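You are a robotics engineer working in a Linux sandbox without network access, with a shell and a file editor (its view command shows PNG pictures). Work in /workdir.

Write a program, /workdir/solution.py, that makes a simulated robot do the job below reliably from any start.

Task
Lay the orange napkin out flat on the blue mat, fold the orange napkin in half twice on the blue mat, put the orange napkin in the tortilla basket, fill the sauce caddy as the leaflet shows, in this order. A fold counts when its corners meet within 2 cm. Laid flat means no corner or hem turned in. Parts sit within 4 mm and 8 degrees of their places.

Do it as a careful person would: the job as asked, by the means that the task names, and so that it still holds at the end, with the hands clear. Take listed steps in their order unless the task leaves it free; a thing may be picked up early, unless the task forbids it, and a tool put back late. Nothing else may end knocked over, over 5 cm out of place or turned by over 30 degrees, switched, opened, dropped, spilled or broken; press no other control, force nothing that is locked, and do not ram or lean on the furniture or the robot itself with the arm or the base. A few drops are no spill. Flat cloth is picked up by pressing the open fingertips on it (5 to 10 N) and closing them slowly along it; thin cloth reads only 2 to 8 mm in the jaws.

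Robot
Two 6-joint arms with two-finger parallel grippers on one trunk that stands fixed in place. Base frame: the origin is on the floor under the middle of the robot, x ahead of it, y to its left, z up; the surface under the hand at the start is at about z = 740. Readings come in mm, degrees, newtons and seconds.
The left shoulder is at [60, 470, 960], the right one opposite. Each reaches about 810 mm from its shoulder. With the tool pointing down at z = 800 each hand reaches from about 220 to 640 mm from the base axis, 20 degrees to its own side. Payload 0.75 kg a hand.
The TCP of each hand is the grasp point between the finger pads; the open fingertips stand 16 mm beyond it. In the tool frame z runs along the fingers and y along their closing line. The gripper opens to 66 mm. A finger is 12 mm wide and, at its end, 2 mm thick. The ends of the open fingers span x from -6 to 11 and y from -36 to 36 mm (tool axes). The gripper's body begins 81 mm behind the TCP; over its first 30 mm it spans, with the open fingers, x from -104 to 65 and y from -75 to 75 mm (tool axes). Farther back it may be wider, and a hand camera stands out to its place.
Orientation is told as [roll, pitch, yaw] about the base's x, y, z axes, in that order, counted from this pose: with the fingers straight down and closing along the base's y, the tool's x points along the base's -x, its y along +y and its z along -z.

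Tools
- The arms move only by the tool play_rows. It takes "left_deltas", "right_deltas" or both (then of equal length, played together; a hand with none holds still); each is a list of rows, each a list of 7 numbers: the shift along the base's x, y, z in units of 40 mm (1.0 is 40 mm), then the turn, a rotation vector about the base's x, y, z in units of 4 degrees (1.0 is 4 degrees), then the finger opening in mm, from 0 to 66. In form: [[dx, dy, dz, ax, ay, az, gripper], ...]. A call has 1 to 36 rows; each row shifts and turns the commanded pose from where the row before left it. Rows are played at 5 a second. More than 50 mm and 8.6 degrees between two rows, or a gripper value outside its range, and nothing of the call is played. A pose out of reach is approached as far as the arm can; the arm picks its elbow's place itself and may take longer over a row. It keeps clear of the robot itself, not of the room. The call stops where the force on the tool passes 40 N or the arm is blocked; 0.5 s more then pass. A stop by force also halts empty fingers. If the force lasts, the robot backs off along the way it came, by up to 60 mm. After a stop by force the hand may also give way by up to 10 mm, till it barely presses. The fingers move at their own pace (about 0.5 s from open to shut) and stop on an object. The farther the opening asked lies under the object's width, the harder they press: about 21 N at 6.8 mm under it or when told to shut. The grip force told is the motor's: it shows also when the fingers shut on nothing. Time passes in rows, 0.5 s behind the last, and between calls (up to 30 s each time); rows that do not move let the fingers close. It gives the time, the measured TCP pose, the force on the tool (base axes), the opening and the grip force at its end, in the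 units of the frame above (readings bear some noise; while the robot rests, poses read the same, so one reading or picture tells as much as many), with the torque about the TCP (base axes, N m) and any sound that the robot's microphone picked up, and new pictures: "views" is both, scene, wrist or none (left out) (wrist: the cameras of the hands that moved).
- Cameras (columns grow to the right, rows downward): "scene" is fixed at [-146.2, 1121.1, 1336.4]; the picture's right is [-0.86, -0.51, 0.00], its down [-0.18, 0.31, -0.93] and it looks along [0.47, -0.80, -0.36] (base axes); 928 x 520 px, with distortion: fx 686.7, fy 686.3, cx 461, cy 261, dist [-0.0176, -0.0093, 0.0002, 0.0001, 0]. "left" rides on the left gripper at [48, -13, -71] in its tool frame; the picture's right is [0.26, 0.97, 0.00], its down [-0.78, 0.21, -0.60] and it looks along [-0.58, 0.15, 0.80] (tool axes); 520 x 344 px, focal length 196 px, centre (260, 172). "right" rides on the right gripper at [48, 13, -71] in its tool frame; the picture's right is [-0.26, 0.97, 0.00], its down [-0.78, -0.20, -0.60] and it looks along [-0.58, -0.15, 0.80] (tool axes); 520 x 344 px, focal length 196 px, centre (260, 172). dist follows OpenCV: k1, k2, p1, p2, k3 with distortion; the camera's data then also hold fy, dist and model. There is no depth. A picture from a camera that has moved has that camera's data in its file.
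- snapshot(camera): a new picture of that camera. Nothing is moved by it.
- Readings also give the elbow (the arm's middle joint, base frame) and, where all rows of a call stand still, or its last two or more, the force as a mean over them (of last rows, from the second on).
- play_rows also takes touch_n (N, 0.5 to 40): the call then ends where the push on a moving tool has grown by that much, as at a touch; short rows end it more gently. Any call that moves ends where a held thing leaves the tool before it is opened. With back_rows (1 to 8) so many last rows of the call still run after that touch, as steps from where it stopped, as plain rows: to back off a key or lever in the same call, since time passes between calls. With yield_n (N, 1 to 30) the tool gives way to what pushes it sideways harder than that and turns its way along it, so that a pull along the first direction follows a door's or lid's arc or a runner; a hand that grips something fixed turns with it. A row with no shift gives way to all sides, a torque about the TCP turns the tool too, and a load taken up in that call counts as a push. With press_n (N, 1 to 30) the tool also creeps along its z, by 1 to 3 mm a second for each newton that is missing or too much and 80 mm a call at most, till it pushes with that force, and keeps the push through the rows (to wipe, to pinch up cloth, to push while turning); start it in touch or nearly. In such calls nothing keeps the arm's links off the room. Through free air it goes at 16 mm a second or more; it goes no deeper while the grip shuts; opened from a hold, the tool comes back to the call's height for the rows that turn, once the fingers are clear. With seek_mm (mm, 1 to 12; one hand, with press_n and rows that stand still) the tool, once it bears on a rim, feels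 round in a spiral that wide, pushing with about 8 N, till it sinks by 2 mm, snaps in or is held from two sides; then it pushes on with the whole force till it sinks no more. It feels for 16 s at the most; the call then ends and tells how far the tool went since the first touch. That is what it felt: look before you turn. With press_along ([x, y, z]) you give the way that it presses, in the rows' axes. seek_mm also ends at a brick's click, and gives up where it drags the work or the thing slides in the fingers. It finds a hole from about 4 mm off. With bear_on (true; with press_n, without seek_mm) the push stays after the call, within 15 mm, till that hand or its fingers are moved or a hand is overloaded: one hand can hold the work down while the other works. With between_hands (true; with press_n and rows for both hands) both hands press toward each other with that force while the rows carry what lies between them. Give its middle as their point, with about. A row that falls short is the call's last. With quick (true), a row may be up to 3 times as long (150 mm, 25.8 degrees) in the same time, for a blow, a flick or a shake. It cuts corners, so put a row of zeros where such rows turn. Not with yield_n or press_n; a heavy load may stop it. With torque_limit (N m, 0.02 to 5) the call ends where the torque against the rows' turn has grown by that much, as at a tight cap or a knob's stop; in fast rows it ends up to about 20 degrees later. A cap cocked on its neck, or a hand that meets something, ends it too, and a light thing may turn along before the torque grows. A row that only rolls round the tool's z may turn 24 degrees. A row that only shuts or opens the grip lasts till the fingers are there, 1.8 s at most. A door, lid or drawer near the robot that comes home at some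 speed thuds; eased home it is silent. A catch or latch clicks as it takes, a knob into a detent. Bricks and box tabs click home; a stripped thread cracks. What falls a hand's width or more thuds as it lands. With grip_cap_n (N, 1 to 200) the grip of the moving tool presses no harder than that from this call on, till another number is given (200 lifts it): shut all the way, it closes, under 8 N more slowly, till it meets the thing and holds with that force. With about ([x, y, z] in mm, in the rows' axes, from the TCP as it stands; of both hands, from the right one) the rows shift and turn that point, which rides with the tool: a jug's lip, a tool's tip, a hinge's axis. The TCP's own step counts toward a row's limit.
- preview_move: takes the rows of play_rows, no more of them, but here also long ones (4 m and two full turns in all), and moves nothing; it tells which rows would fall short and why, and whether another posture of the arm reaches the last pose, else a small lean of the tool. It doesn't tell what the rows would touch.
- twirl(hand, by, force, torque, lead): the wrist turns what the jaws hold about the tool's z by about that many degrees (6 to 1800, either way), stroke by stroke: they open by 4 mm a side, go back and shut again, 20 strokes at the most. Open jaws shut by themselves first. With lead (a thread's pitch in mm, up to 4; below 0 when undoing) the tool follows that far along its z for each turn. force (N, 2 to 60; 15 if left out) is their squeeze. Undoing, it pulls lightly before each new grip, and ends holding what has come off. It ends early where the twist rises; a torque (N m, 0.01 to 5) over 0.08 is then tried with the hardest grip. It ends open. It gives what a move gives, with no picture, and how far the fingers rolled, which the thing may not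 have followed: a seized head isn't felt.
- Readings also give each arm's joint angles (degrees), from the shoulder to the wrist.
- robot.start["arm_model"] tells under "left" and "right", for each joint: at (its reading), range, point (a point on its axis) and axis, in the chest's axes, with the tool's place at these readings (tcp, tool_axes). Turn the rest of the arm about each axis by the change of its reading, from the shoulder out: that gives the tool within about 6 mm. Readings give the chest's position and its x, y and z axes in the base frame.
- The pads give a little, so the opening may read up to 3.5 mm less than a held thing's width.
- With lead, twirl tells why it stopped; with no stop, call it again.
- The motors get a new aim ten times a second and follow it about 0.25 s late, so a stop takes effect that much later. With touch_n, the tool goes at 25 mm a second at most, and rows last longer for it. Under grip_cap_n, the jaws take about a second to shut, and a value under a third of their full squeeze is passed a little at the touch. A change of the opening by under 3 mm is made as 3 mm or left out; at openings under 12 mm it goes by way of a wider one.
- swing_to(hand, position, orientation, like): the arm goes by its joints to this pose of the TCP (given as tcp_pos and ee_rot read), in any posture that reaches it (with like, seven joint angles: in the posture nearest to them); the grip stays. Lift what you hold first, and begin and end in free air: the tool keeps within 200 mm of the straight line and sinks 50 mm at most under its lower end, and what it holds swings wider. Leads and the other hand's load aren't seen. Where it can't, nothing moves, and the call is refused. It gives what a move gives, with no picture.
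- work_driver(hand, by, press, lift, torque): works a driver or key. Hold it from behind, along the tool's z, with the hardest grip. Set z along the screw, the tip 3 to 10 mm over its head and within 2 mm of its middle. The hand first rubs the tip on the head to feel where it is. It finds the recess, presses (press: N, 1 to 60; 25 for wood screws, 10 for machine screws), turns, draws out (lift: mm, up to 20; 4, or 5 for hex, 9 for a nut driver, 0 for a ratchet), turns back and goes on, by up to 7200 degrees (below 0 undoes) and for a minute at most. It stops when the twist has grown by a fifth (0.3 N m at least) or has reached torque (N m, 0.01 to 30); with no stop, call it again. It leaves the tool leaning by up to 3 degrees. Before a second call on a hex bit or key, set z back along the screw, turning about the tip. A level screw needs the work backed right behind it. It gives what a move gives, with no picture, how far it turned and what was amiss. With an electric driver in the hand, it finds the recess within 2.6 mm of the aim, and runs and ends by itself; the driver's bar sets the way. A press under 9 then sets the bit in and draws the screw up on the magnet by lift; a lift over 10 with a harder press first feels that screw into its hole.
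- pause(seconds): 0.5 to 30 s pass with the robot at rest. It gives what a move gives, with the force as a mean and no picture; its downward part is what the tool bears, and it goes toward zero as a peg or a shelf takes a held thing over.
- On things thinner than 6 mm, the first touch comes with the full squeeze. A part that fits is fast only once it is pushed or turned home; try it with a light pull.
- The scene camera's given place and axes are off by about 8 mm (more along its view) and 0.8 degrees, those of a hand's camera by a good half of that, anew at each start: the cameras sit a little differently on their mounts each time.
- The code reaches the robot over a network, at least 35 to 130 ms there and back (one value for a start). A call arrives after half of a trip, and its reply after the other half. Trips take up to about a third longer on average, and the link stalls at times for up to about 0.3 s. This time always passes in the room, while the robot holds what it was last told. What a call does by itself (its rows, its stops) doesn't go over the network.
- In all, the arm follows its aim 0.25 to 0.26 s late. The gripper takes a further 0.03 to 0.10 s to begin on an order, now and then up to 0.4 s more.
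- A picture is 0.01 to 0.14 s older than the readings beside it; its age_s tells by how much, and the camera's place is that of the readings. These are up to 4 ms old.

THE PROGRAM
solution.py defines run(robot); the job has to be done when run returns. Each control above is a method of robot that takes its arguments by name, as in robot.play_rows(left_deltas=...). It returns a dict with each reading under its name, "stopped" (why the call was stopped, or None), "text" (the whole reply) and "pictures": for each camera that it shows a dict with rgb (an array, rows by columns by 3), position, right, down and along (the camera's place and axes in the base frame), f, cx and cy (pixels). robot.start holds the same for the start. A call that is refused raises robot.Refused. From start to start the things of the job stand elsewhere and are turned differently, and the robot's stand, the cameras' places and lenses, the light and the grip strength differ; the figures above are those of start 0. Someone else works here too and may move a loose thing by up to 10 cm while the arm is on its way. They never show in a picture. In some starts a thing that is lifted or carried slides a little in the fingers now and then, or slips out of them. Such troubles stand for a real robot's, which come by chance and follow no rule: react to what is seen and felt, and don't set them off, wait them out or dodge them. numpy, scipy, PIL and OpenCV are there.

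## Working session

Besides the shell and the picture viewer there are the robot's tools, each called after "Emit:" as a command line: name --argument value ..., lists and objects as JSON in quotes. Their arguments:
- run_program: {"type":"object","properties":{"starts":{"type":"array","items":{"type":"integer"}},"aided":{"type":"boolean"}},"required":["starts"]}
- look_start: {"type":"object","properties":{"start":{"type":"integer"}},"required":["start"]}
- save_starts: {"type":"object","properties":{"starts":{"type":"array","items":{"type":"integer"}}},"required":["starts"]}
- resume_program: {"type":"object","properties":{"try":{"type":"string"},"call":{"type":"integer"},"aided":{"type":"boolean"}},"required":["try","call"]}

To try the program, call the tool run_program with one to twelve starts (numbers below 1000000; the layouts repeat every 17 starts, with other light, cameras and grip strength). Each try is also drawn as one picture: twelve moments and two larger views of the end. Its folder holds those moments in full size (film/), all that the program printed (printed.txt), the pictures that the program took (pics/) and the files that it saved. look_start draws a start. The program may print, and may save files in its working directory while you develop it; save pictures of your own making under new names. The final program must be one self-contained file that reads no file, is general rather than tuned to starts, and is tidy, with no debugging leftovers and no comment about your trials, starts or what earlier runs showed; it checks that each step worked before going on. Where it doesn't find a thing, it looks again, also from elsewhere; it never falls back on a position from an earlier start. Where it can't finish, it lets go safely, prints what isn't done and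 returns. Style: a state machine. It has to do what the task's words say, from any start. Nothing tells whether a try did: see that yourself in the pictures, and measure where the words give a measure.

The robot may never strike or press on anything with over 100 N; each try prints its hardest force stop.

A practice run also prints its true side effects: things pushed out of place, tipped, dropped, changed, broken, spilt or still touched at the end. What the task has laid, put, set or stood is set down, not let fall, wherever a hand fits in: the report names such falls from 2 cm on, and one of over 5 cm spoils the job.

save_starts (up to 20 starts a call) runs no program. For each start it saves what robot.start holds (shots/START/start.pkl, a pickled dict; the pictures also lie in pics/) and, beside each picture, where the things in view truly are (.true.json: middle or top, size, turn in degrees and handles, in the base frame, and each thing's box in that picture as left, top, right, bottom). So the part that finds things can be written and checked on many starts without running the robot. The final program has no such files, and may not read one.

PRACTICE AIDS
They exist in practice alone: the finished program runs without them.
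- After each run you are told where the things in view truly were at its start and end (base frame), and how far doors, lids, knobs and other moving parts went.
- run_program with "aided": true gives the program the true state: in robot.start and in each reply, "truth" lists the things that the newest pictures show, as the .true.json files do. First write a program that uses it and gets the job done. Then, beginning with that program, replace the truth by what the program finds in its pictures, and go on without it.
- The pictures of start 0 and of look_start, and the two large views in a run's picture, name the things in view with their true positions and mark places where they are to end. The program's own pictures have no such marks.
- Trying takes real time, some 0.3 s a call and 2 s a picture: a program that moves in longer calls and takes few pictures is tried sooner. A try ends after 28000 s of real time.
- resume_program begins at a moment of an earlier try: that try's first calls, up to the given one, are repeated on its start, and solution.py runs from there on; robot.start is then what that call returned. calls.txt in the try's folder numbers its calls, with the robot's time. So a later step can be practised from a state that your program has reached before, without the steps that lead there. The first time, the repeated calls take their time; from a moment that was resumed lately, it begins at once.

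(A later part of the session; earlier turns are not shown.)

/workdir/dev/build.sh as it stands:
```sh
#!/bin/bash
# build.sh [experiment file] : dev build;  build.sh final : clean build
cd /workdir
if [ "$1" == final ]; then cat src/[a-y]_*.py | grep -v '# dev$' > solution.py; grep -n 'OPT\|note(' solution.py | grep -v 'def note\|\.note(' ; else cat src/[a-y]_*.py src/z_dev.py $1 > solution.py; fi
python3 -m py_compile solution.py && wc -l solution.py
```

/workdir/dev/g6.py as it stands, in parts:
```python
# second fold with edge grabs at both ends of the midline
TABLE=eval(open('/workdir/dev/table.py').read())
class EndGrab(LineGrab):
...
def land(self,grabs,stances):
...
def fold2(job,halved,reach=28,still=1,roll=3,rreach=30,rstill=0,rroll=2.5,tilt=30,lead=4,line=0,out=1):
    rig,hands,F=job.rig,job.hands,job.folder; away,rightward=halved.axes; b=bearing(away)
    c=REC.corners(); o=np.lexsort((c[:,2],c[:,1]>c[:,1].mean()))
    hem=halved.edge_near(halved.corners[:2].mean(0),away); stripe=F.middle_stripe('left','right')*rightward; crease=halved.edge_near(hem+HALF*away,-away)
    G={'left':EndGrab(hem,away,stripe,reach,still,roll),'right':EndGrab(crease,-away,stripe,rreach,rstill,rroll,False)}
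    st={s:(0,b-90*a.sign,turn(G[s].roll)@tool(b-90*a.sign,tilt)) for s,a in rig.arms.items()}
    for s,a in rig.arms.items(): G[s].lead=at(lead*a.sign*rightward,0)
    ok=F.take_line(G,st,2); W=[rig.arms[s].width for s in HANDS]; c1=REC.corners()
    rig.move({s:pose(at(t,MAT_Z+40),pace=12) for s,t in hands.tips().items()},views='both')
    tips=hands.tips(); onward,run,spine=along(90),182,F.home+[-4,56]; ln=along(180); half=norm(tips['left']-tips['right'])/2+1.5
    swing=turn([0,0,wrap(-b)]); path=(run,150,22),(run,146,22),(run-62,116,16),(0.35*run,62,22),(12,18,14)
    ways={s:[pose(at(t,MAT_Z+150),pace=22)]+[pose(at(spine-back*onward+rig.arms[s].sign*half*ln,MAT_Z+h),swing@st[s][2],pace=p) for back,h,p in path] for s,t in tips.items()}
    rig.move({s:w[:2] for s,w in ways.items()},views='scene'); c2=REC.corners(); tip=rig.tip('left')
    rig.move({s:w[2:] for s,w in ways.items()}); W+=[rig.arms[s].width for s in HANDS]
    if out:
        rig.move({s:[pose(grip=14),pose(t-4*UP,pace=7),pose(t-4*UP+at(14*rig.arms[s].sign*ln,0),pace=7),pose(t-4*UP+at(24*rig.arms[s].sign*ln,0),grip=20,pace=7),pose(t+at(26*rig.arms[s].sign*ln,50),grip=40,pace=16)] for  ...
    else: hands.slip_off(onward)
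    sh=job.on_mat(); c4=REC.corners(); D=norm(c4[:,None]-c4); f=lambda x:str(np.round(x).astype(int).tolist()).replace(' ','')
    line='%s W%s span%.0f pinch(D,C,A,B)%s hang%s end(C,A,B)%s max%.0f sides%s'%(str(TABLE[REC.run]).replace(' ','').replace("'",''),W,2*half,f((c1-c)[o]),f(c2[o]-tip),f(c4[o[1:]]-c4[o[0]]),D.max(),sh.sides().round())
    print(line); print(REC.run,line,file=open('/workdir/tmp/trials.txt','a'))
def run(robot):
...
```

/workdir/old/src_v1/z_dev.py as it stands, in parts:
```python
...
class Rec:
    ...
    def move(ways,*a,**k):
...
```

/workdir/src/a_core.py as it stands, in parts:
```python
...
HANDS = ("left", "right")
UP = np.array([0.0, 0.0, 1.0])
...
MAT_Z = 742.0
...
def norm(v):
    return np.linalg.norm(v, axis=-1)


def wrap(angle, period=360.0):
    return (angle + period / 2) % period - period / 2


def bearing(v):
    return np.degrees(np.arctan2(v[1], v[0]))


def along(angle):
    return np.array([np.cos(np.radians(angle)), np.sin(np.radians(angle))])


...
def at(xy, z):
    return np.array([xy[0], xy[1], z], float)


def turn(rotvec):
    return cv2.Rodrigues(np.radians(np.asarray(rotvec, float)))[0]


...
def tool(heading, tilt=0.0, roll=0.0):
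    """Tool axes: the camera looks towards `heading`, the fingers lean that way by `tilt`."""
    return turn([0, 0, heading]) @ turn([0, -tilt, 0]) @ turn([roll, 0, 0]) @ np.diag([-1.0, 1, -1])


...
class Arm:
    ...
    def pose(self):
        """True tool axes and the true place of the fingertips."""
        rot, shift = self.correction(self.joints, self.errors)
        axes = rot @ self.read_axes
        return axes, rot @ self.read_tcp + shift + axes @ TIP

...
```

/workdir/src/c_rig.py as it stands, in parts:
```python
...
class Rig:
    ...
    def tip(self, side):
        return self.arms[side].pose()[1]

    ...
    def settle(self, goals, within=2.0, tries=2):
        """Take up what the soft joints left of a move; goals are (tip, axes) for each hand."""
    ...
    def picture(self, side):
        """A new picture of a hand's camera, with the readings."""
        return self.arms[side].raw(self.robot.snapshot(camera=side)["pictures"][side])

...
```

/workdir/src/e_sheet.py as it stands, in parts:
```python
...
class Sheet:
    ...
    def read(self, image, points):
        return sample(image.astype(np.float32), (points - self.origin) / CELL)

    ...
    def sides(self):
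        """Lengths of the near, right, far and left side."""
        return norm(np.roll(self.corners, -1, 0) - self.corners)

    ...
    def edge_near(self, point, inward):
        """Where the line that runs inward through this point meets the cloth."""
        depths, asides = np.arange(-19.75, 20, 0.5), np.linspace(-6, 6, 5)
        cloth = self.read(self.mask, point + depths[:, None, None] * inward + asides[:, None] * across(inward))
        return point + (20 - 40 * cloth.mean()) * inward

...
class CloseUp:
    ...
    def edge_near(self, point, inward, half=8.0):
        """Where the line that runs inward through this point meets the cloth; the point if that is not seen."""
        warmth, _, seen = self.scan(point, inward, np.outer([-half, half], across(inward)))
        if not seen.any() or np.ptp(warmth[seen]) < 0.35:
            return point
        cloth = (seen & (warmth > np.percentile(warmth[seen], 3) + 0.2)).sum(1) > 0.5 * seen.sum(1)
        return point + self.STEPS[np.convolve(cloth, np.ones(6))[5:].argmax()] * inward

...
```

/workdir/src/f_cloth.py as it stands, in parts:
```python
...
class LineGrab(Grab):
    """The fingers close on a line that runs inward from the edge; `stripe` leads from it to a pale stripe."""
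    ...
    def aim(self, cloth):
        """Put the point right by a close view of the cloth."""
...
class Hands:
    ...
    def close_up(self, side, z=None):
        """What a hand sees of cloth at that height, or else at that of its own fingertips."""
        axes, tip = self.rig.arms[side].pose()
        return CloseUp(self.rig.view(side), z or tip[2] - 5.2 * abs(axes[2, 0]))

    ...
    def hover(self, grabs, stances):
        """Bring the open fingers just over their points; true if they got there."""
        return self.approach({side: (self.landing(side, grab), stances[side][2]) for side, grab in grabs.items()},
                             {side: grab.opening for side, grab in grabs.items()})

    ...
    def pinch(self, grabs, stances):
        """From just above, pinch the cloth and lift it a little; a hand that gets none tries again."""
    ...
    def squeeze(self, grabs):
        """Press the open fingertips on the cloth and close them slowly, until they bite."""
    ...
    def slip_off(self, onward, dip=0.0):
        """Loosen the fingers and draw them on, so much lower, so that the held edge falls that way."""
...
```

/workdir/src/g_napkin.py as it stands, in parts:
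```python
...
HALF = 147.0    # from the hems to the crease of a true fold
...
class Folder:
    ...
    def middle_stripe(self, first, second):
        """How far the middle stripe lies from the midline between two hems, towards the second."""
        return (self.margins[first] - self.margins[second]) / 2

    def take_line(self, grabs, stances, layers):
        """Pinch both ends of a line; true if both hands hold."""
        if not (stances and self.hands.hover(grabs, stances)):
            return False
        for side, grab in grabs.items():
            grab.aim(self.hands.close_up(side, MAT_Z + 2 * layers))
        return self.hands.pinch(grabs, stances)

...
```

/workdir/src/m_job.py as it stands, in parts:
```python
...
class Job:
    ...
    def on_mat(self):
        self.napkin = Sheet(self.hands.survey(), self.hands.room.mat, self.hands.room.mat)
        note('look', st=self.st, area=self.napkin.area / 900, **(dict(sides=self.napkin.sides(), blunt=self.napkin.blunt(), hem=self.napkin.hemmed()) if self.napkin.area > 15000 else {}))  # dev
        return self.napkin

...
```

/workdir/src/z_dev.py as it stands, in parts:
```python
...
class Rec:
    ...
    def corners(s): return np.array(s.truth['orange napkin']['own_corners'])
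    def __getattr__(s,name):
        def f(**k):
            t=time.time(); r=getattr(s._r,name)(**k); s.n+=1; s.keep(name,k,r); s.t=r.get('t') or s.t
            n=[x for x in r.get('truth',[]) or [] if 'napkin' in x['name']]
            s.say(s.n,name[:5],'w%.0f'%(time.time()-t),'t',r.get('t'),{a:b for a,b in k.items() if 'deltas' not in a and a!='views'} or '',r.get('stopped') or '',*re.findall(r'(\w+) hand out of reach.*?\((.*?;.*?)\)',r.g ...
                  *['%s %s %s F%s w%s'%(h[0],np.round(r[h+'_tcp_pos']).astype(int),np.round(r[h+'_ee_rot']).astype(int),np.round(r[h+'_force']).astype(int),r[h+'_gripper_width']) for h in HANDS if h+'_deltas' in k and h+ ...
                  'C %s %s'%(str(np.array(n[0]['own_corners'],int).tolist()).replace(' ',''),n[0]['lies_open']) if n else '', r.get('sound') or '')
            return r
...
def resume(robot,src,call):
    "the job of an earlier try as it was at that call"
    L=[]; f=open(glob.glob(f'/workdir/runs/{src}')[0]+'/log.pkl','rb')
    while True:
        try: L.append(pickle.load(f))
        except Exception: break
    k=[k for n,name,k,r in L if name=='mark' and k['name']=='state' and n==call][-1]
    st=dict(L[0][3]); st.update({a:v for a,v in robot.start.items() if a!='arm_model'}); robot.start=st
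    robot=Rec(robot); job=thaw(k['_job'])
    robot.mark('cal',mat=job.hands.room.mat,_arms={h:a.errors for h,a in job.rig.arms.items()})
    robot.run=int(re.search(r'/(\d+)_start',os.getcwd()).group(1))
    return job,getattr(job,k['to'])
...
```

View /workdir/tmp/a.png

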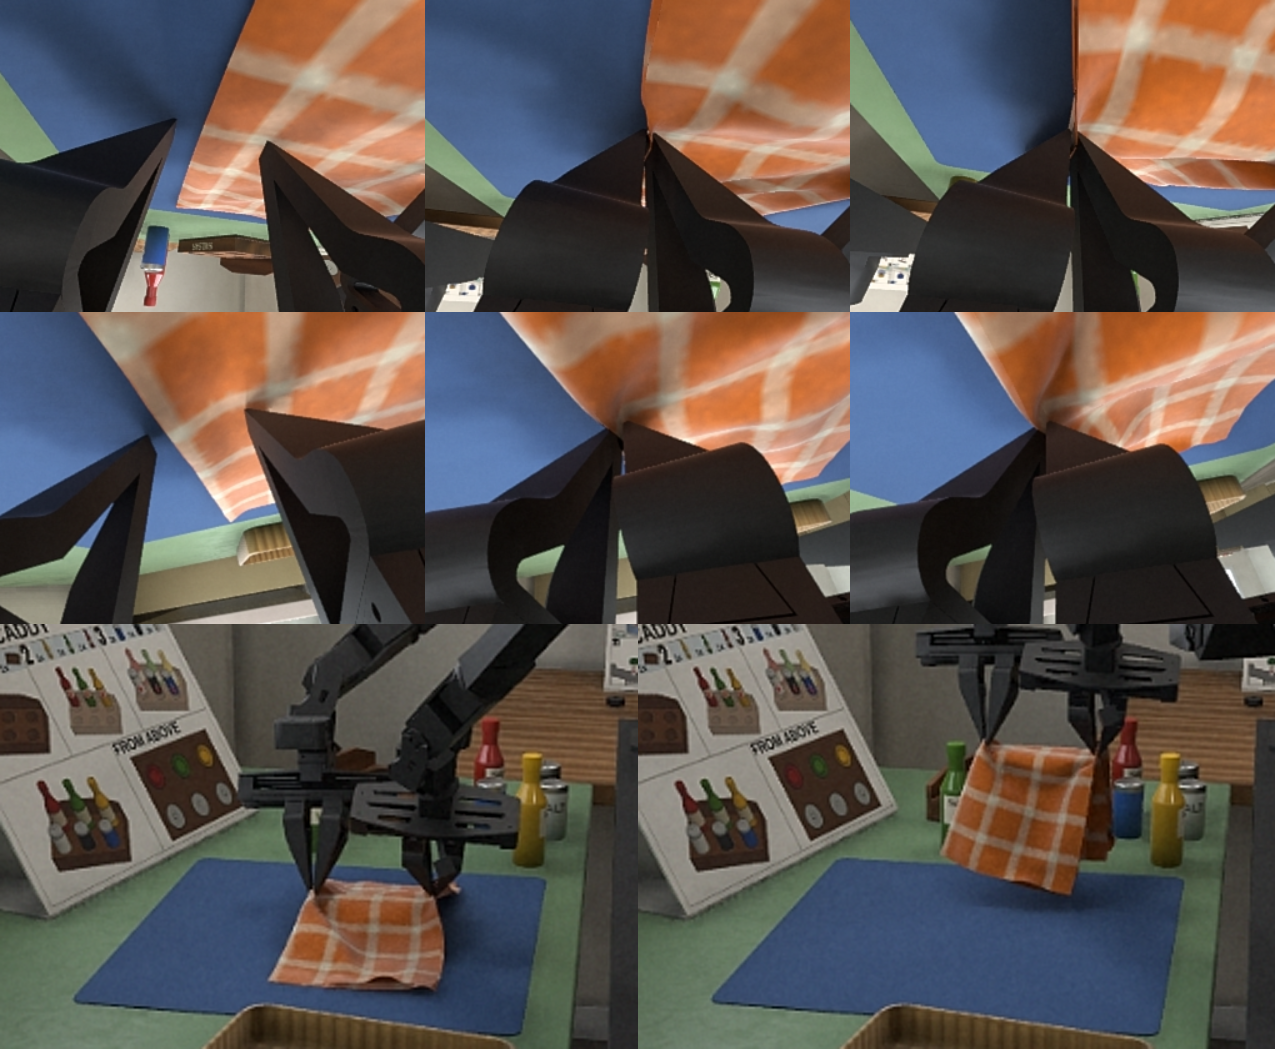

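```bash
cd /workdir && cat > dev/g7.py <<'E'
# second fold: the crease end first, then the ridge
TABLE=eval(open('/workdir/dev/table.py').read())
f=lambda x:str(np.round(x).astype(int).tolist()).replace(' ','')
def fold2(job,halved,H=70,d=25,push=0,z=5,tilt=32,op=43,rin=11,look=0,press=0,low=0):
    rig,hands,F=job.rig,job.hands,job.folder; away,rightward=halved.axes; b=bearing(away)
    c=REC.corners(); o=np.lexsort((c[:,2],c[:,1]>c[:,1].mean()))
    hem=halved.edge_near(halved.corners[:2].mean(0),away); stripe=F.middle_stripe('left','right')*rightward; crease=halved.edge_near(hem+HALF*away,-away)
    G={'left':LineGrab(hem,away,d,stripe),'right':LineGrab(crease,-away,rin,stripe,False)}; G['left'].opening=op
    st={'left':(0,b,tool(b,tilt)),'right':(0,b,tool(b,0))}
    hands.hover(G,st)
    for s,g in G.items(): g.aim(hands.close_up(s,MAT_Z+4))
    R={'right':G['right']}; hands.pinch(R,st); t=rig.tip('right')
    for h in ([30,50,H] if look else [H]):
        rig.move({'right':pose(at(t[:2]-push*away*h/H,MAT_Z+h),pace=14)},rest=1,views='both' if look else 'none'); rig.picture('left'); print(h,f((REC.corners()-c)[o]))
    if low: rig.move({'right':pose(at(t[:2]-push*away,MAT_Z+low),pace=14)},rest=1); rig.picture('left')
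    g=G['left']
    if press: hands.land({'left':g},st); hands.squeeze({'left':g})
    else:
        goal=at(g.point,MAT_Z+z+2.5); rig.move({'left':pose(goal,st['left'][2],pace=6)}); rig.settle({'left':(goal,st['left'][2])},within=1.5); rig.picture('left')
        rig.move({'left':[pose(grip=x) for x in(32,22,12,0,0)]+[pose()]})
    rig.picture('left'); W=[rig.arms[s].width for s in HANDS]; c1=REC.corners(); hands.headings={s:b for s in HANDS}
    tips=hands.tips(); onward,run,spine=along(90),182,F.home+[-4,56]; ln=along(180); half=(HALF+2-d-rin)/2+1.5
    swing=turn([0,0,wrap(-b)]); path=(run,150,22),(run,146,22),(run-62,116,16),(0.35*run,62,22),(12,18,14)
    ways={s:[pose(at(G[s].point,MAT_Z+H+10),pace=16),pose(at(G[s].point,MAT_Z+150),pace=22)]+[pose(at(spine-back*onward+rig.arms[s].sign*half*ln,MAT_Z+h),swing@st[s][2],pace=p) for back,h,p in path] for s,t in tips.items()}
    rig.move({s:w[:3] for s,w in ways.items()},views='scene'); c2=REC.corners(); tip=rig.tip('left')
    rig.move({s:w[3:] for s,w in ways.items()}); W+=[rig.arms[s].width for s in HANDS]
    hands.slip_off(onward)
    sh=job.on_mat(); c4=REC.corners(); D=norm(c4[:,None]-c4)
    line='%s W%s span%.0f pinch(D,C,A,B)%s hang%s end(C,A,B)%s max%.0f sides%s'%(str(TABLE[REC.run]).replace(' ','').replace("'",''),W,2*half,f((c1-c)[o]),f(c2[o]-tip),f(c4[o[1:]]-c4[o[0]]),D.max(),sh.sides().round())
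    print(line); print(REC.run,line,file=open('/workdir/tmp/trials.txt','a'))
def run(robot):
    num=int(re.search(r'/(\d+)_start',os.getcwd()).group(1)); src,call,k=TABLE[num]
    job,_=resume(robot,src,call); globals()['JOB']=job; job.st='x'
    try: fold2(job,job.on_mat(),**k)
    except Exception: print(traceback.format_exc()[-700:])
E
cat > dev/table.py <<'E'
{45:('041_start60',120,dict(look=1,H=75))}
E
sed -i "s/ or '',\*re.findall/ or '',*re.findall/" src/z_dev.py; dev/build.sh dev/g7.py
```

```text
2698 solution.py
```

Emit:
resume_program --try "041_start60" --call 120 --aided true

```text
start 60: the program ran to its end; ended at 252 s after 41 calls; force stops 0; side effects: none; picture: runs/045_start60/film.png
truly, at the start (base frame, mm): orange napkin middle [587.0, 296.0, 753.0], its own corners [[525.0, 366.0, 755.0], [542.0, 254.0, 742.0], [633.0, 287.0, 770.0], [664.0, 394.0, 741.0]], 32% lying open; blue mat top [435.0, -25.0, 742.0], turned -90.0 degrees; tortilla basket top [365.0, 345.0, 745.0], turned -99.0 degrees; sauce caddy middle [468.0, -459.0, 770.0], turned -111.0 degrees; red sauce bottle middle [327.0, -444.0, 801.0], turned -94.0 degrees; green sauce bottle middle [504.0, -286.0, 801.0], turned -124.0 degrees; yellow sauce bottle middle [268.0, -276.0, 801.0], turned -46.0 degrees; salt shaker middle [249.0, -380.0, 774.0], turned -177.0 degrees; pepper shaker middle [261.0, -466.0, 774.0], turned 154.0 degrees; chili shaker middle [319.0, -373.0, 774.0], turned -65.0 degrees; tortilla basket middle [365.0, 345.0, 757.0], turned -99.0 degrees
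truly, at the end (base frame, mm): orange napkin middle [433.0, -70.0, 755.0], its own corners [[426.0, -62.0, 743.0], [384.0, -121.0, 743.0], [381.0, -134.0, 745.0], [412.0, -55.0, 743.0]], 19% lying open; blue mat top [435.0, -25.0, 742.0], turned -90.0 degrees; tortilla basket top [365.0, 345.0, 745.0], turned -99.0 degrees; sauce caddy middle [468.0, -459.0, 770.0], turned -111.0 degrees; red sauce bottle middle [327.0, -444.0, 801.0], turned -94.0 degrees; green sauce bottle middle [504.0, -286.0, 801.0], turned -124.0 degrees; yellow sauce bottle middle [268.0, -276.0, 801.0], turned -46.0 degrees; salt shaker middle [249.0, -380.0, 774.0], turned -177.0 degrees; pepper shaker middle [261.0, -466.0, 774.0], turned 154.0 degrees; chili shaker middle [319.0, -373.0, 774.0], turned -65.0 degrees; tortilla basket middle [365.0, 345.0, 757.0], turned -99.0 degrees
30 [[8,1,0],[18,9,1],[5,-2,1],[12,-6,0]]
50 [[13,4,0],[22,12,1],[11,-4,0],[18,-9,-1]]
75 [[22,10,0],[31,18,1],[26,-9,0],[33,-14,-1]]
(041_start60,120,{look:1,H:75}) W[0.0, 1.9, 0.0, 1.9] span116 pinch(D,C,A,B)[[23,10,0],[31,19,1],[26,-9,0],[33,-14,-1]] hang[[56,31,-165],[53,25,-165],[101,100,-165],[77,91,-165]] end(C,A,B)[[-3,-13,2],[42,59,0],[28,66,0]] max85 sides[ 90. 141. 147. 147.]
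```

```bash
cd /workdir; ls runs/045_start60/pics | grep png | tr '\n' ' '; python3 - <<'E'
import cv2,numpy as np,glob
d='runs/045_start60/pics/'
S=sorted(glob.glob(d+'*scene.png')); L=[s.replace('scene','left') for s in S[:3]]; L+=sorted(glob.glob(d+'*left.png'))[-3:-1]
I=[cv2.resize(cv2.imread(n)[40:290,90:430],None,fx=1.25,fy=1.25) for n in L]; I.append(I[0]*0)
S=[cv2.resize(cv2.imread(s)[230:360,330:530],(425,276),interpolation=cv2.INTER_CUBIC) for s in S[:3]]
cv2.imwrite('tmp/a.png',np.vstack([np.hstack(S),np.hstack(I[:3]),np.hstack(I[3:])]))
E
```

```text
151_left.png 152_right.png 155_left.png 156_right.png 159_right.png 163_right.png 167_right.png 172_right.png 174_right.png 174_scene.png 175_left.png 176_right.png 176_scene.png 177_left.png 178_right.png 178_scene.png 179_left.png 183_left.png 185_left.png 186_scene.png 187_scene.png 191_left.png 192_right.png [ WARN:0@0.007] global loadsave.cpp:275 findDecoder imread_('runs/045_start60/pics/174_left.png'): can't open/read file: check file path/integrity
Traceback (most recent call last):
  File "<stdin>", line 4, in <module>
TypeError: 'NoneType' object is not subscriptable
```

```bash
cd /workdir && python3 - <<'E'
import cv2,numpy as np,glob
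d='runs/045_start60/pics/'
S=sorted(glob.glob(d+'*scene.png')); L=[d+f'{n}_left.png' for n in(175,177,179,183,185)]
I=[cv2.resize(cv2.imread(n)[40:290,90:430],None,fx=1.25,fy=1.25) for n in L]; I.append(I[0]*0)
S=[cv2.resize(cv2.imread(s)[230:360,330:530],(425,276),interpolation=cv2.INTER_CUBIC) for s in S[:3]]
cv2.imwrite('tmp/a.png',np.vstack([np.hstack(S),np.hstack(I[:3]),np.hstack(I[3:])]))
E
```

```text
(no output)
```

View /workdir/tmp/a.png

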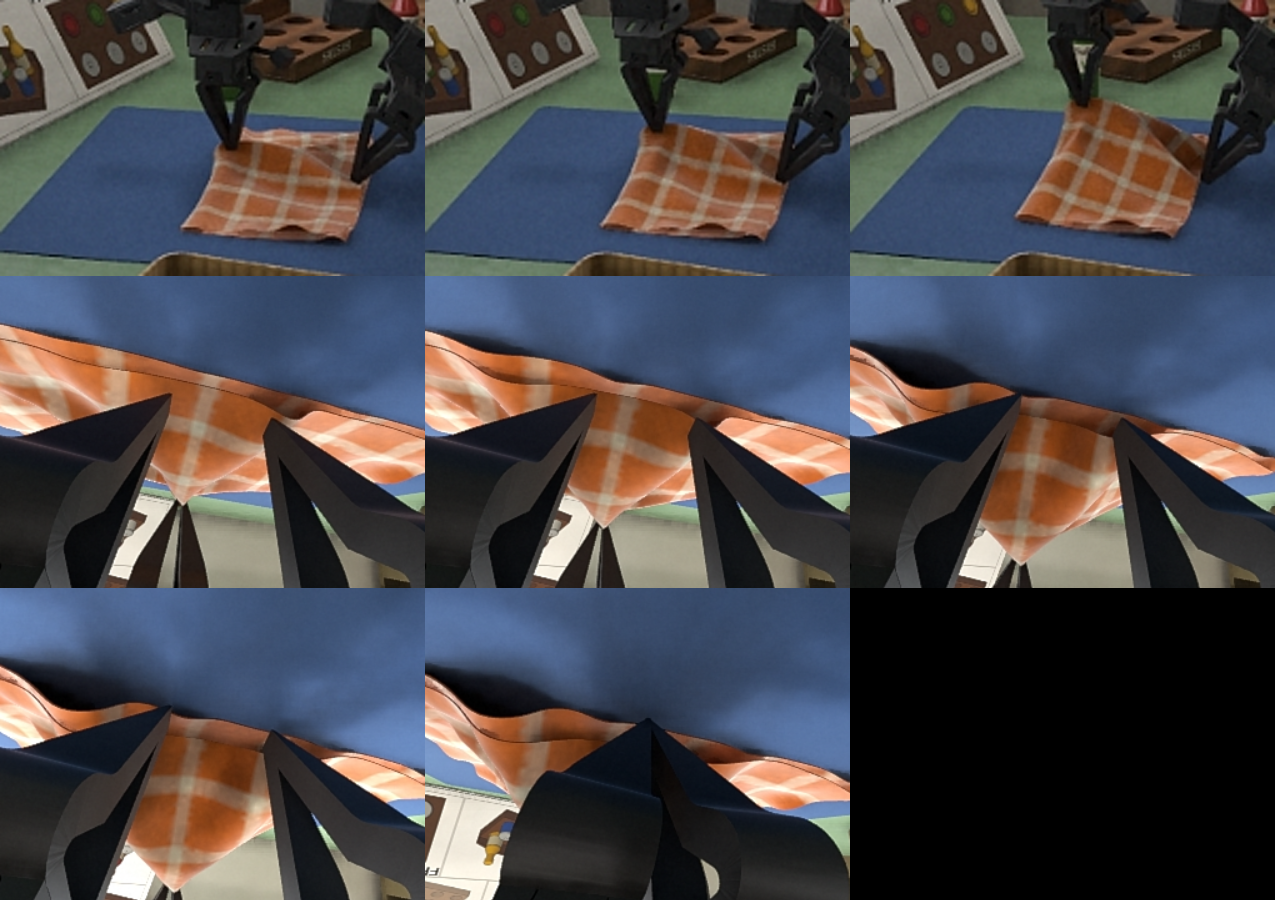

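```bash
cd /workdir && cat dev/t64.py | head -30; python3 dev/t64.py 041 | cut -c1-220; cat tmp/trials.txt | sed -n '/^03[5-9]\|^3[5-9]\|^40/p' | cut -c1-250
```

```text
"fold 2: corners before and after (x away, y left), ordered L1 left-top, L2 left-bottom, L3 right-bottom, L4 right-top"
exec(open('/workdir/dev/lib.py').read())
for p in sys.argv[1:]:
  for d in sorted(glob.glob(f'/workdir/runs/{p}_*')):
    r=Run(os.path.basename(d)); c0=None; flat=None
    for n,k in r.marks:
        if k['name']=='state' and k['to']=='fold_once': flat=r.corners[n]
        if k['name']=='state' and k['to']=='fold_twice': c0=r.corners[n]; W={}; n0=n; L={}
        if k['name']=='pinch' and c0 is not None: W[k['s']]=(k['n'],float(k['w'][2]))
        if k['name']=='look' and c0 is not None:
            if k['st']=='check_folded' and flat is not None:
                c=r.corners[n]; top=np.argsort(flat[:,0])[:2]; bot=np.argsort(flat[:,0])[2:]; top=top[np.argsort(-c0[top,1])]; bot=bot[np.argsort(-c0[bot,1])]; o=[top[0],bot[0],bot[1],top[1]]
                f=lambda v:'%3.0f,%3.0f'%tuple(v[:2])
                print(p,r.num,'#%d'%n0,'before L',f(c0[o[0]]-c0[o[1]]),'R',f(c0[o[3]]-c0[o[2]]),'len%.0f'%norm(c0[o[1]]-c0[o[2]]),W,'after',' | '.join(f(c[i]-c[o[1]])+' z%.0f'%(c[i,2]-742) for i in o),'D%.0f'%norm(c[:,None]-c).max(),k['sides'].round().astype(int))
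            c0=None
041 59 #147 before L  25, -3 R  11,  6 len297 {'l': (0, 1.7), 'r': (0, 1.9)} after  47, 11 z9 |   0,  0 z1 | -21, -4 z1 |   9,  2 z5 D70 [151 164 145 160]
041 62 #294 before L  11,-35 R   9, -9 len288 {'l': (1, 2.2), 'r': (0, 1.7)} after  17, 40 z1 |   0,  0 z1 |  -1,  5 z1 |  -4,  9 z8 D43 [153 153 149 151]
041 66 #200 before L   8,-12 R  10, -5 len294 {'l': (0, 2.2), 'r': (0, 1.6)} after  14,  9 z1 |   0,  0 z1 |   1, -5 z1 |   7, -6 z1 D19 [151 154 147 153]
041 68 #117 before L  15,  6 R  12,  6 len298 {'l': (1, 1.7), 'r': (0, 2.0)} after  20,  1 z5 |   0,  0 z1 |  17,-28 z1 |  49,-28 z1 D56 [154 168 148 158]
35 {tilt:26,endroll:0,endH:22} pinch(D,C,A,B)[[0,-17,0],[6,-19,-3],[-3,12,0],[6,10,1]] hang[[10,6,-138],[14,20,-133],[-7,16,-140],[-5,-15,-131]] end(C,A,B)[[1,-2,17],[-16,0,2],[-18,-15,0]] max29 sides[148. 153. 130. 152.]
```

```bash
cd /workdir && python3 - <<'E'
s=open('dev/g6.py').read()
a=s.index("def fold2"); b=s.index("def run")
new='''def fold2(job,halved,reach=22,still=1,roll=3,tilt=30,lead=9,out=1,endtilt=30,rin=10,run=182):
    rig,hands,F=job.rig,job.hands,job.folder; away,rightward=halved.axes; b=bearing(away)
    c=REC.corners(); o=np.lexsort((c[:,2],c[:,1]>c[:,1].mean()))
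    hem=halved.edge_near(halved.corners[:2].mean(0),away); stripe=F.middle_stripe('left','right')*rightward; crease=halved.edge_near(hem+HALF*away,-away)
    G={'left':EndGrab(hem,away,stripe,reach,still,roll),'right':LineGrab(crease,-away,rin,stripe,False)}
    st={'left':(0,b-90,turn(G['left'].roll)@tool(b-90,tilt)),'right':(0,b,tool(b,0))}
    G['left'].lead=at(lead*rightward,0); G['right'].lead=np.zeros(3)
    ok=F.take_line(G,st,2); W=[rig.arms[s].width for s in HANDS]; c1=REC.corners(); P=[(rig.tip(s)[:2]-G[s].point)@rightward for s in HANDS]
    tips=hands.tips(); onward,spine=along(90),F.home+[-4,56]; ln=along(180); half=norm(tips['left']-tips['right'])/2+1.5
    swing=turn([0,0,wrap(-b)]); path=(run,150,22),(run,146,22),(run-62,116,16),(0.35*run,62,22),(12,18,14)
    ways={s:[pose(at(t,MAT_Z+150),pace=22)]+[pose(at(spine-back*onward+rig.arms[s].sign*half*ln+(s=='left')*lead*along(-90),MAT_Z+h),turn([-(endtilt-tilt)*(s=='left')*(1-back/run),0,0])@swing@st[s][2],pace=p) for back,h,p in path] for s,t in tips.items()}
    rig.move({s:w[:2] for s,w in ways.items()},views='scene'); c2=REC.corners(); tip=rig.tip('left')
    rig.move({s:w[2:] for s,w in ways.items()},views='scene'); W+=[rig.arms[s].width for s in HANDS]
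    D={'left':ln if out else onward,'right':onward}
    rig.move({s:[pose(grip=14),pose(t-2*UP,pace=7),pose(t-2*UP+at(14*D[s],0),pace=7),pose(t-2*UP+at(24*D[s],0),grip=20,pace=7),pose(t+at(26*D[s],50),grip=40,pace=16)] for s,t in hands.tips().items()}); hands.headings={}
    sh=job.on_mat(); c4=REC.corners(); D=norm(c4[:,None]-c4); f=lambda x:str(np.round(x).astype(int).tolist()).replace(' ','')
    line='%s W%s span%.0f off%s pinch(Rb,Rt,Lb,Lt)%s hang%s end%s max%.0f sides%s'%(str(TABLE[REC.run]).replace(' ','').replace("'",''),W,2*half,f(P),f((c1-c)[o]),f(c2[o]-tip),f(c4[o]-at(c4[o[2]],742)),D.max(),sh.sides().round())
    print(line); print(REC.run,line,file=open('/workdir/tmp/trials.txt','a'))
'''
open('dev/g6.py','w').write(s[:a]+new+s[b:])
E
cat > dev/table.py <<'E'
{46:('041_start60',120,dict()),47:('041_start60',120,dict(reach=18,lead=4,endtilt=50,roll=4))}
E
dev/build.sh dev/g6.py
```

```text
2708 solution.py
```

Emit:
resume_program --try "041_start60" --call 120 --aided true

```text
start 60: the program ran to its end; ended at 244 s after 27 calls; force stops 0; side effects: none; picture: runs/046_start60/film.png
truly, at the start (base frame, mm): orange napkin middle [587.0, 296.0, 753.0], its own corners [[525.0, 366.0, 755.0], [542.0, 254.0, 742.0], [633.0, 287.0, 770.0], [664.0, 394.0, 741.0]], 32% lying open; blue mat top [435.0, -25.0, 742.0], turned -90.0 degrees; tortilla basket top [365.0, 345.0, 745.0], turned -99.0 degrees; sauce caddy middle [468.0, -459.0, 770.0], turned -111.0 degrees; red sauce bottle middle [327.0, -444.0, 801.0], turned -94.0 degrees; green sauce bottle middle [504.0, -286.0, 801.0], turned -124.0 degrees; yellow sauce bottle middle [268.0, -276.0, 801.0], turned -46.0 degrees; salt shaker middle [249.0, -380.0, 774.0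], turned -177.0 degrees; pepper shaker middle [261.0, -466.0, 774.0], turned 154.0 degrees; chili shaker middle [319.0, -373.0, 774.0], turned -65.0 degrees; tortilla basket middle [365.0, 345.0, 757.0], turned -99.0 degrees
truly, at the end (base frame, mm): orange napkin middle [416.0, -56.0, 754.0], its own corners [[456.0, -73.0, 746.0], [387.0, -103.0, 743.0], [327.0, -123.0, 743.0], [337.0, -104.0, 743.0]], 30% lying open; blue mat top [435.0, -25.0, 742.0], turned -90.0 degrees; tortilla basket top [365.0, 345.0, 745.0], turned -99.0 degrees; sauce caddy middle [468.0, -459.0, 770.0], turned -111.0 degrees; red sauce bottle middle [327.0, -444.0, 801.0], turned -94.0 degrees; green sauce bottle middle [504.0, -286.0, 801.0], turned -124.0 degrees; yellow sauce bottle middle [268.0, -276.0, 801.0], turned -46.0 degrees; salt shaker middle [249.0, -380.0, 774.0], turned -177.0 degrees; pepper shaker middle [261.0, -466.0, 774.0], turned 154.0 degrees; chili shaker middle [319.0, -373.0, 774.0], turned -65.0 degrees; tortilla basket middle [365.0, 345.0, 757.0], turned -99.0 degrees
(041_start60,120,{}) W[2.8, 2.5, 2.2, 2.5] span133 off[8,-1] pinch(Rb,Rt,Lb,Lt)[[11,2,0],[22,7,1],[20,-4,0],[23,-11,-1]] hang[[65,70,-153],[-14,-8,-118],[136,97,-153],[19,35,-139]] end[[-69,-30,1],[-129,-50,1],[0,0,4],[-119,-31,1]] max138 sides[142. 193. 151. 165.]
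```

Emit:
resume_program --try "041_start60" --call 120 --aided true

```text
start 60: the program ran to its end; ended at 246 s after 33 calls; force stops 0; side effects: none; picture: runs/047_start60/film.png
truly, at the start (base frame, mm): orange napkin middle [587.0, 296.0, 753.0], its own corners [[525.0, 366.0, 755.0], [542.0, 254.0, 742.0], [633.0, 287.0, 770.0], [664.0, 394.0, 741.0]], 32% lying open; blue mat top [435.0, -25.0, 742.0], turned -90.0 degrees; tortilla basket top [365.0, 345.0, 745.0], turned -99.0 degrees; sauce caddy middle [468.0, -459.0, 770.0], turned -111.0 degrees; red sauce bottle middle [327.0, -444.0, 801.0], turned -94.0 degrees; green sauce bottle middle [504.0, -286.0, 801.0], turned -124.0 degrees; yellow sauce bottle middle [268.0, -276.0, 801.0], turned -46.0 degrees; salt shaker middle [249.0, -380.0, 774.0], turned -177.0 degrees; pepper shaker middle [261.0, -466.0, 774.0], turned 154.0 degrees; chili shaker middle [319.0, -373.0, 774.0], turned -65.0 degrees; tortilla basket middle [365.0, 345.0, 757.0], turned -99.0 degrees
truly, at the end (base frame, mm): orange napkin middle [406.0, -59.0, 752.0], its own corners [[363.0, -89.0, 743.0], [388.0, -102.0, 742.0], [320.0, -113.0, 743.0], [318.0, -104.0, 743.0]], 26% lying open; blue mat top [435.0, -25.0, 742.0], turned -90.0 degrees; tortilla basket top [365.0, 345.0, 745.0], turned -99.0 degrees; sauce caddy middle [468.0, -459.0, 770.0], turned -111.0 degrees; red sauce bottle middle [327.0, -444.0, 801.0], turned -94.0 degrees; green sauce bottle middle [504.0, -286.0, 801.0], turned -124.0 degrees; yellow sauce bottle middle [268.0, -276.0, 801.0], turned -46.0 degrees; salt shaker middle [249.0, -380.0, 774.0], turned -177.0 degrees; pepper shaker middle [261.0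, -466.0, 774.0], turned 154.0 degrees; chili shaker middle [319.0, -373.0, 774.0], turned -65.0 degrees; tortilla basket middle [365.0, 345.0, 757.0], turned -99.0 degrees
(041_start60,120,{reach:18,lead:4,endtilt:50,roll:4}) W[1.9, 1.9, 1.9, 1.9] span130 off[5,-3] pinch(Rb,Rt,Lb,Lt)[[12,2,0],[24,9,1],[4,-2,1],[5,-9,-1]] hang[[69,62,-151],[-5,-8,-125],[52,82,-151],[8,25,-137]] end[[25,-13,0],[-43,-24,1],[0,0,1],[-45,-15,1]] max70 sides[141. 164. 148. 150.]
```

```bash
cd /workdir; grep -h '!!\|landed\|stopp\|block' runs/04[67]_start60/dev.txt | cut -c1-150; python3 - <<'E'
import cv2,numpy as np,glob
R=[]
for n in('046','047'):
    d=f'runs/{n}_start60/pics/'; S=sorted(glob.glob(d+'*scene.png'))
    I=[cv2.resize(cv2.imread(S[0])[190:330,340:550],(420,280),interpolation=cv2.INTER_CUBIC),cv2.resize(cv2.imread(S[1])[240:360,340:520],(420,280),interpolation=cv2.INTER_CUBIC)]
    L=sorted(glob.glob(d+'*left.png')); I.append(cv2.resize(cv2.imread(L[-1])[70:230,120:360],(420,280),interpolation=cv2.INTER_CUBIC)); R.append(np.hstack(I))
cv2.imwrite('tmp/a.png',np.vstack(R))
E
```

```text
   !! gap arms 13 room 94
   !! gap arms 9 room 92
== landed s=l miss=[-4.2,0.6] 
== landed s=r miss=[-3.1,4.8] 
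   !! gap arms 3 room 92
   !! gap arms 3 room 92
== landed s=l miss=[-1.2,3.5] 
== landed s=r miss=[1.0,-3.4] 
   !! gap arms -3 room 98
   !! gap arms -3 room 89
   !! gap arms 3 room 87
   !! gap arms -1 room 92
   !! gap arms 14 room 89
== landed s=l miss=[-5.3,1.7] 
== landed s=r miss=[-4.0,3.2] 
   !! gap arms 8 room 90
   !! gap arms 8 room 90
== landed s=l miss=[0.6,2.8] 
== landed s=r miss=[3.0,-2.0] 
   !! gap arms 7 room 128
   !! gap arms 9 room 129
== landed s=r miss=[-4.0,-1.1] 
   !! gap arms 10 room 129
   !! gap arms 8 room 129
   !! gap arms -1 room 96
   !! gap arms -3 room 90
   !! gap arms 7 room 89
```

```bash
cd /workdir; wc -l src/*.py; cat dev/build.sh; cat dev/f3.py
```

```text
   328 src/a_core.py
   146 src/b_calib.py
   180 src/c_rig.py
   114 src/d_room.py
   236 src/e_sheet.py
   290 src/f_cloth.py
   339 src/g_napkin.py
   336 src/h_things.py
   415 src/i_caddy.py
   187 src/m_job.py
    92 src/z_dev.py
  2663 total
#!/bin/bash
# build.sh [experiment file] : dev build;  build.sh final : clean build
cd /workdir
if [ "$1" == final ]; then cat src/[a-y]_*.py | grep -v '# dev$' > solution.py; grep -n 'OPT\|note(' solution.py | grep -v 'def note\|\.note(' ; else cat src/[a-y]_*.py src/z_dev.py $1 > solution.py; fi
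python3 -m py_compile solution.py && wc -l solution.py
def redirect(job,name):
    if REC.t>OPT['until'] and name not in('check_basket','check_folded','check_halved'): raise Trouble('time')
    if OPT['caddy']:
        if name=='spread': return 'take_stock'
        if name=='take_stock' and job.visits[name]>=8 or name=='check_caddy':
            print('caddy',REC.t,job.filler.waiting,job.filler.all_stand(SHIFTS)); OPT['caddy']=False; return 'spread'
        return name
    if name=='take_stock':
        print('BASKET',job.visits['spread'],REC.t,REC.state().split(' ',1)[-1])
        if not OPT.get('whole'): raise Trouble('enough')
    if name in('fold_once','fold_twice','put_away'): print(name,job.visits['spread'],REC.t,REC.state().split(' ',1)[-1])
    return name
def run(robot):
    robot=Rec(robot); v=robot.num
    globals()['RNG']=np.random.default_rng(v)
    OPT.update(caddy=v>=78,whole=True,until=600)
    if OPT['caddy']: OPT.update(drop=[list(CRUETS)[v%2],list(CRUETS)[3+v%3]],dropdir=(v*110)%360)
    job=Job(robot)
    try: return job.run()
    except Exception: robot.say(traceback.format_exc()); print('CRASH',traceback.format_exc()[-300:])
```

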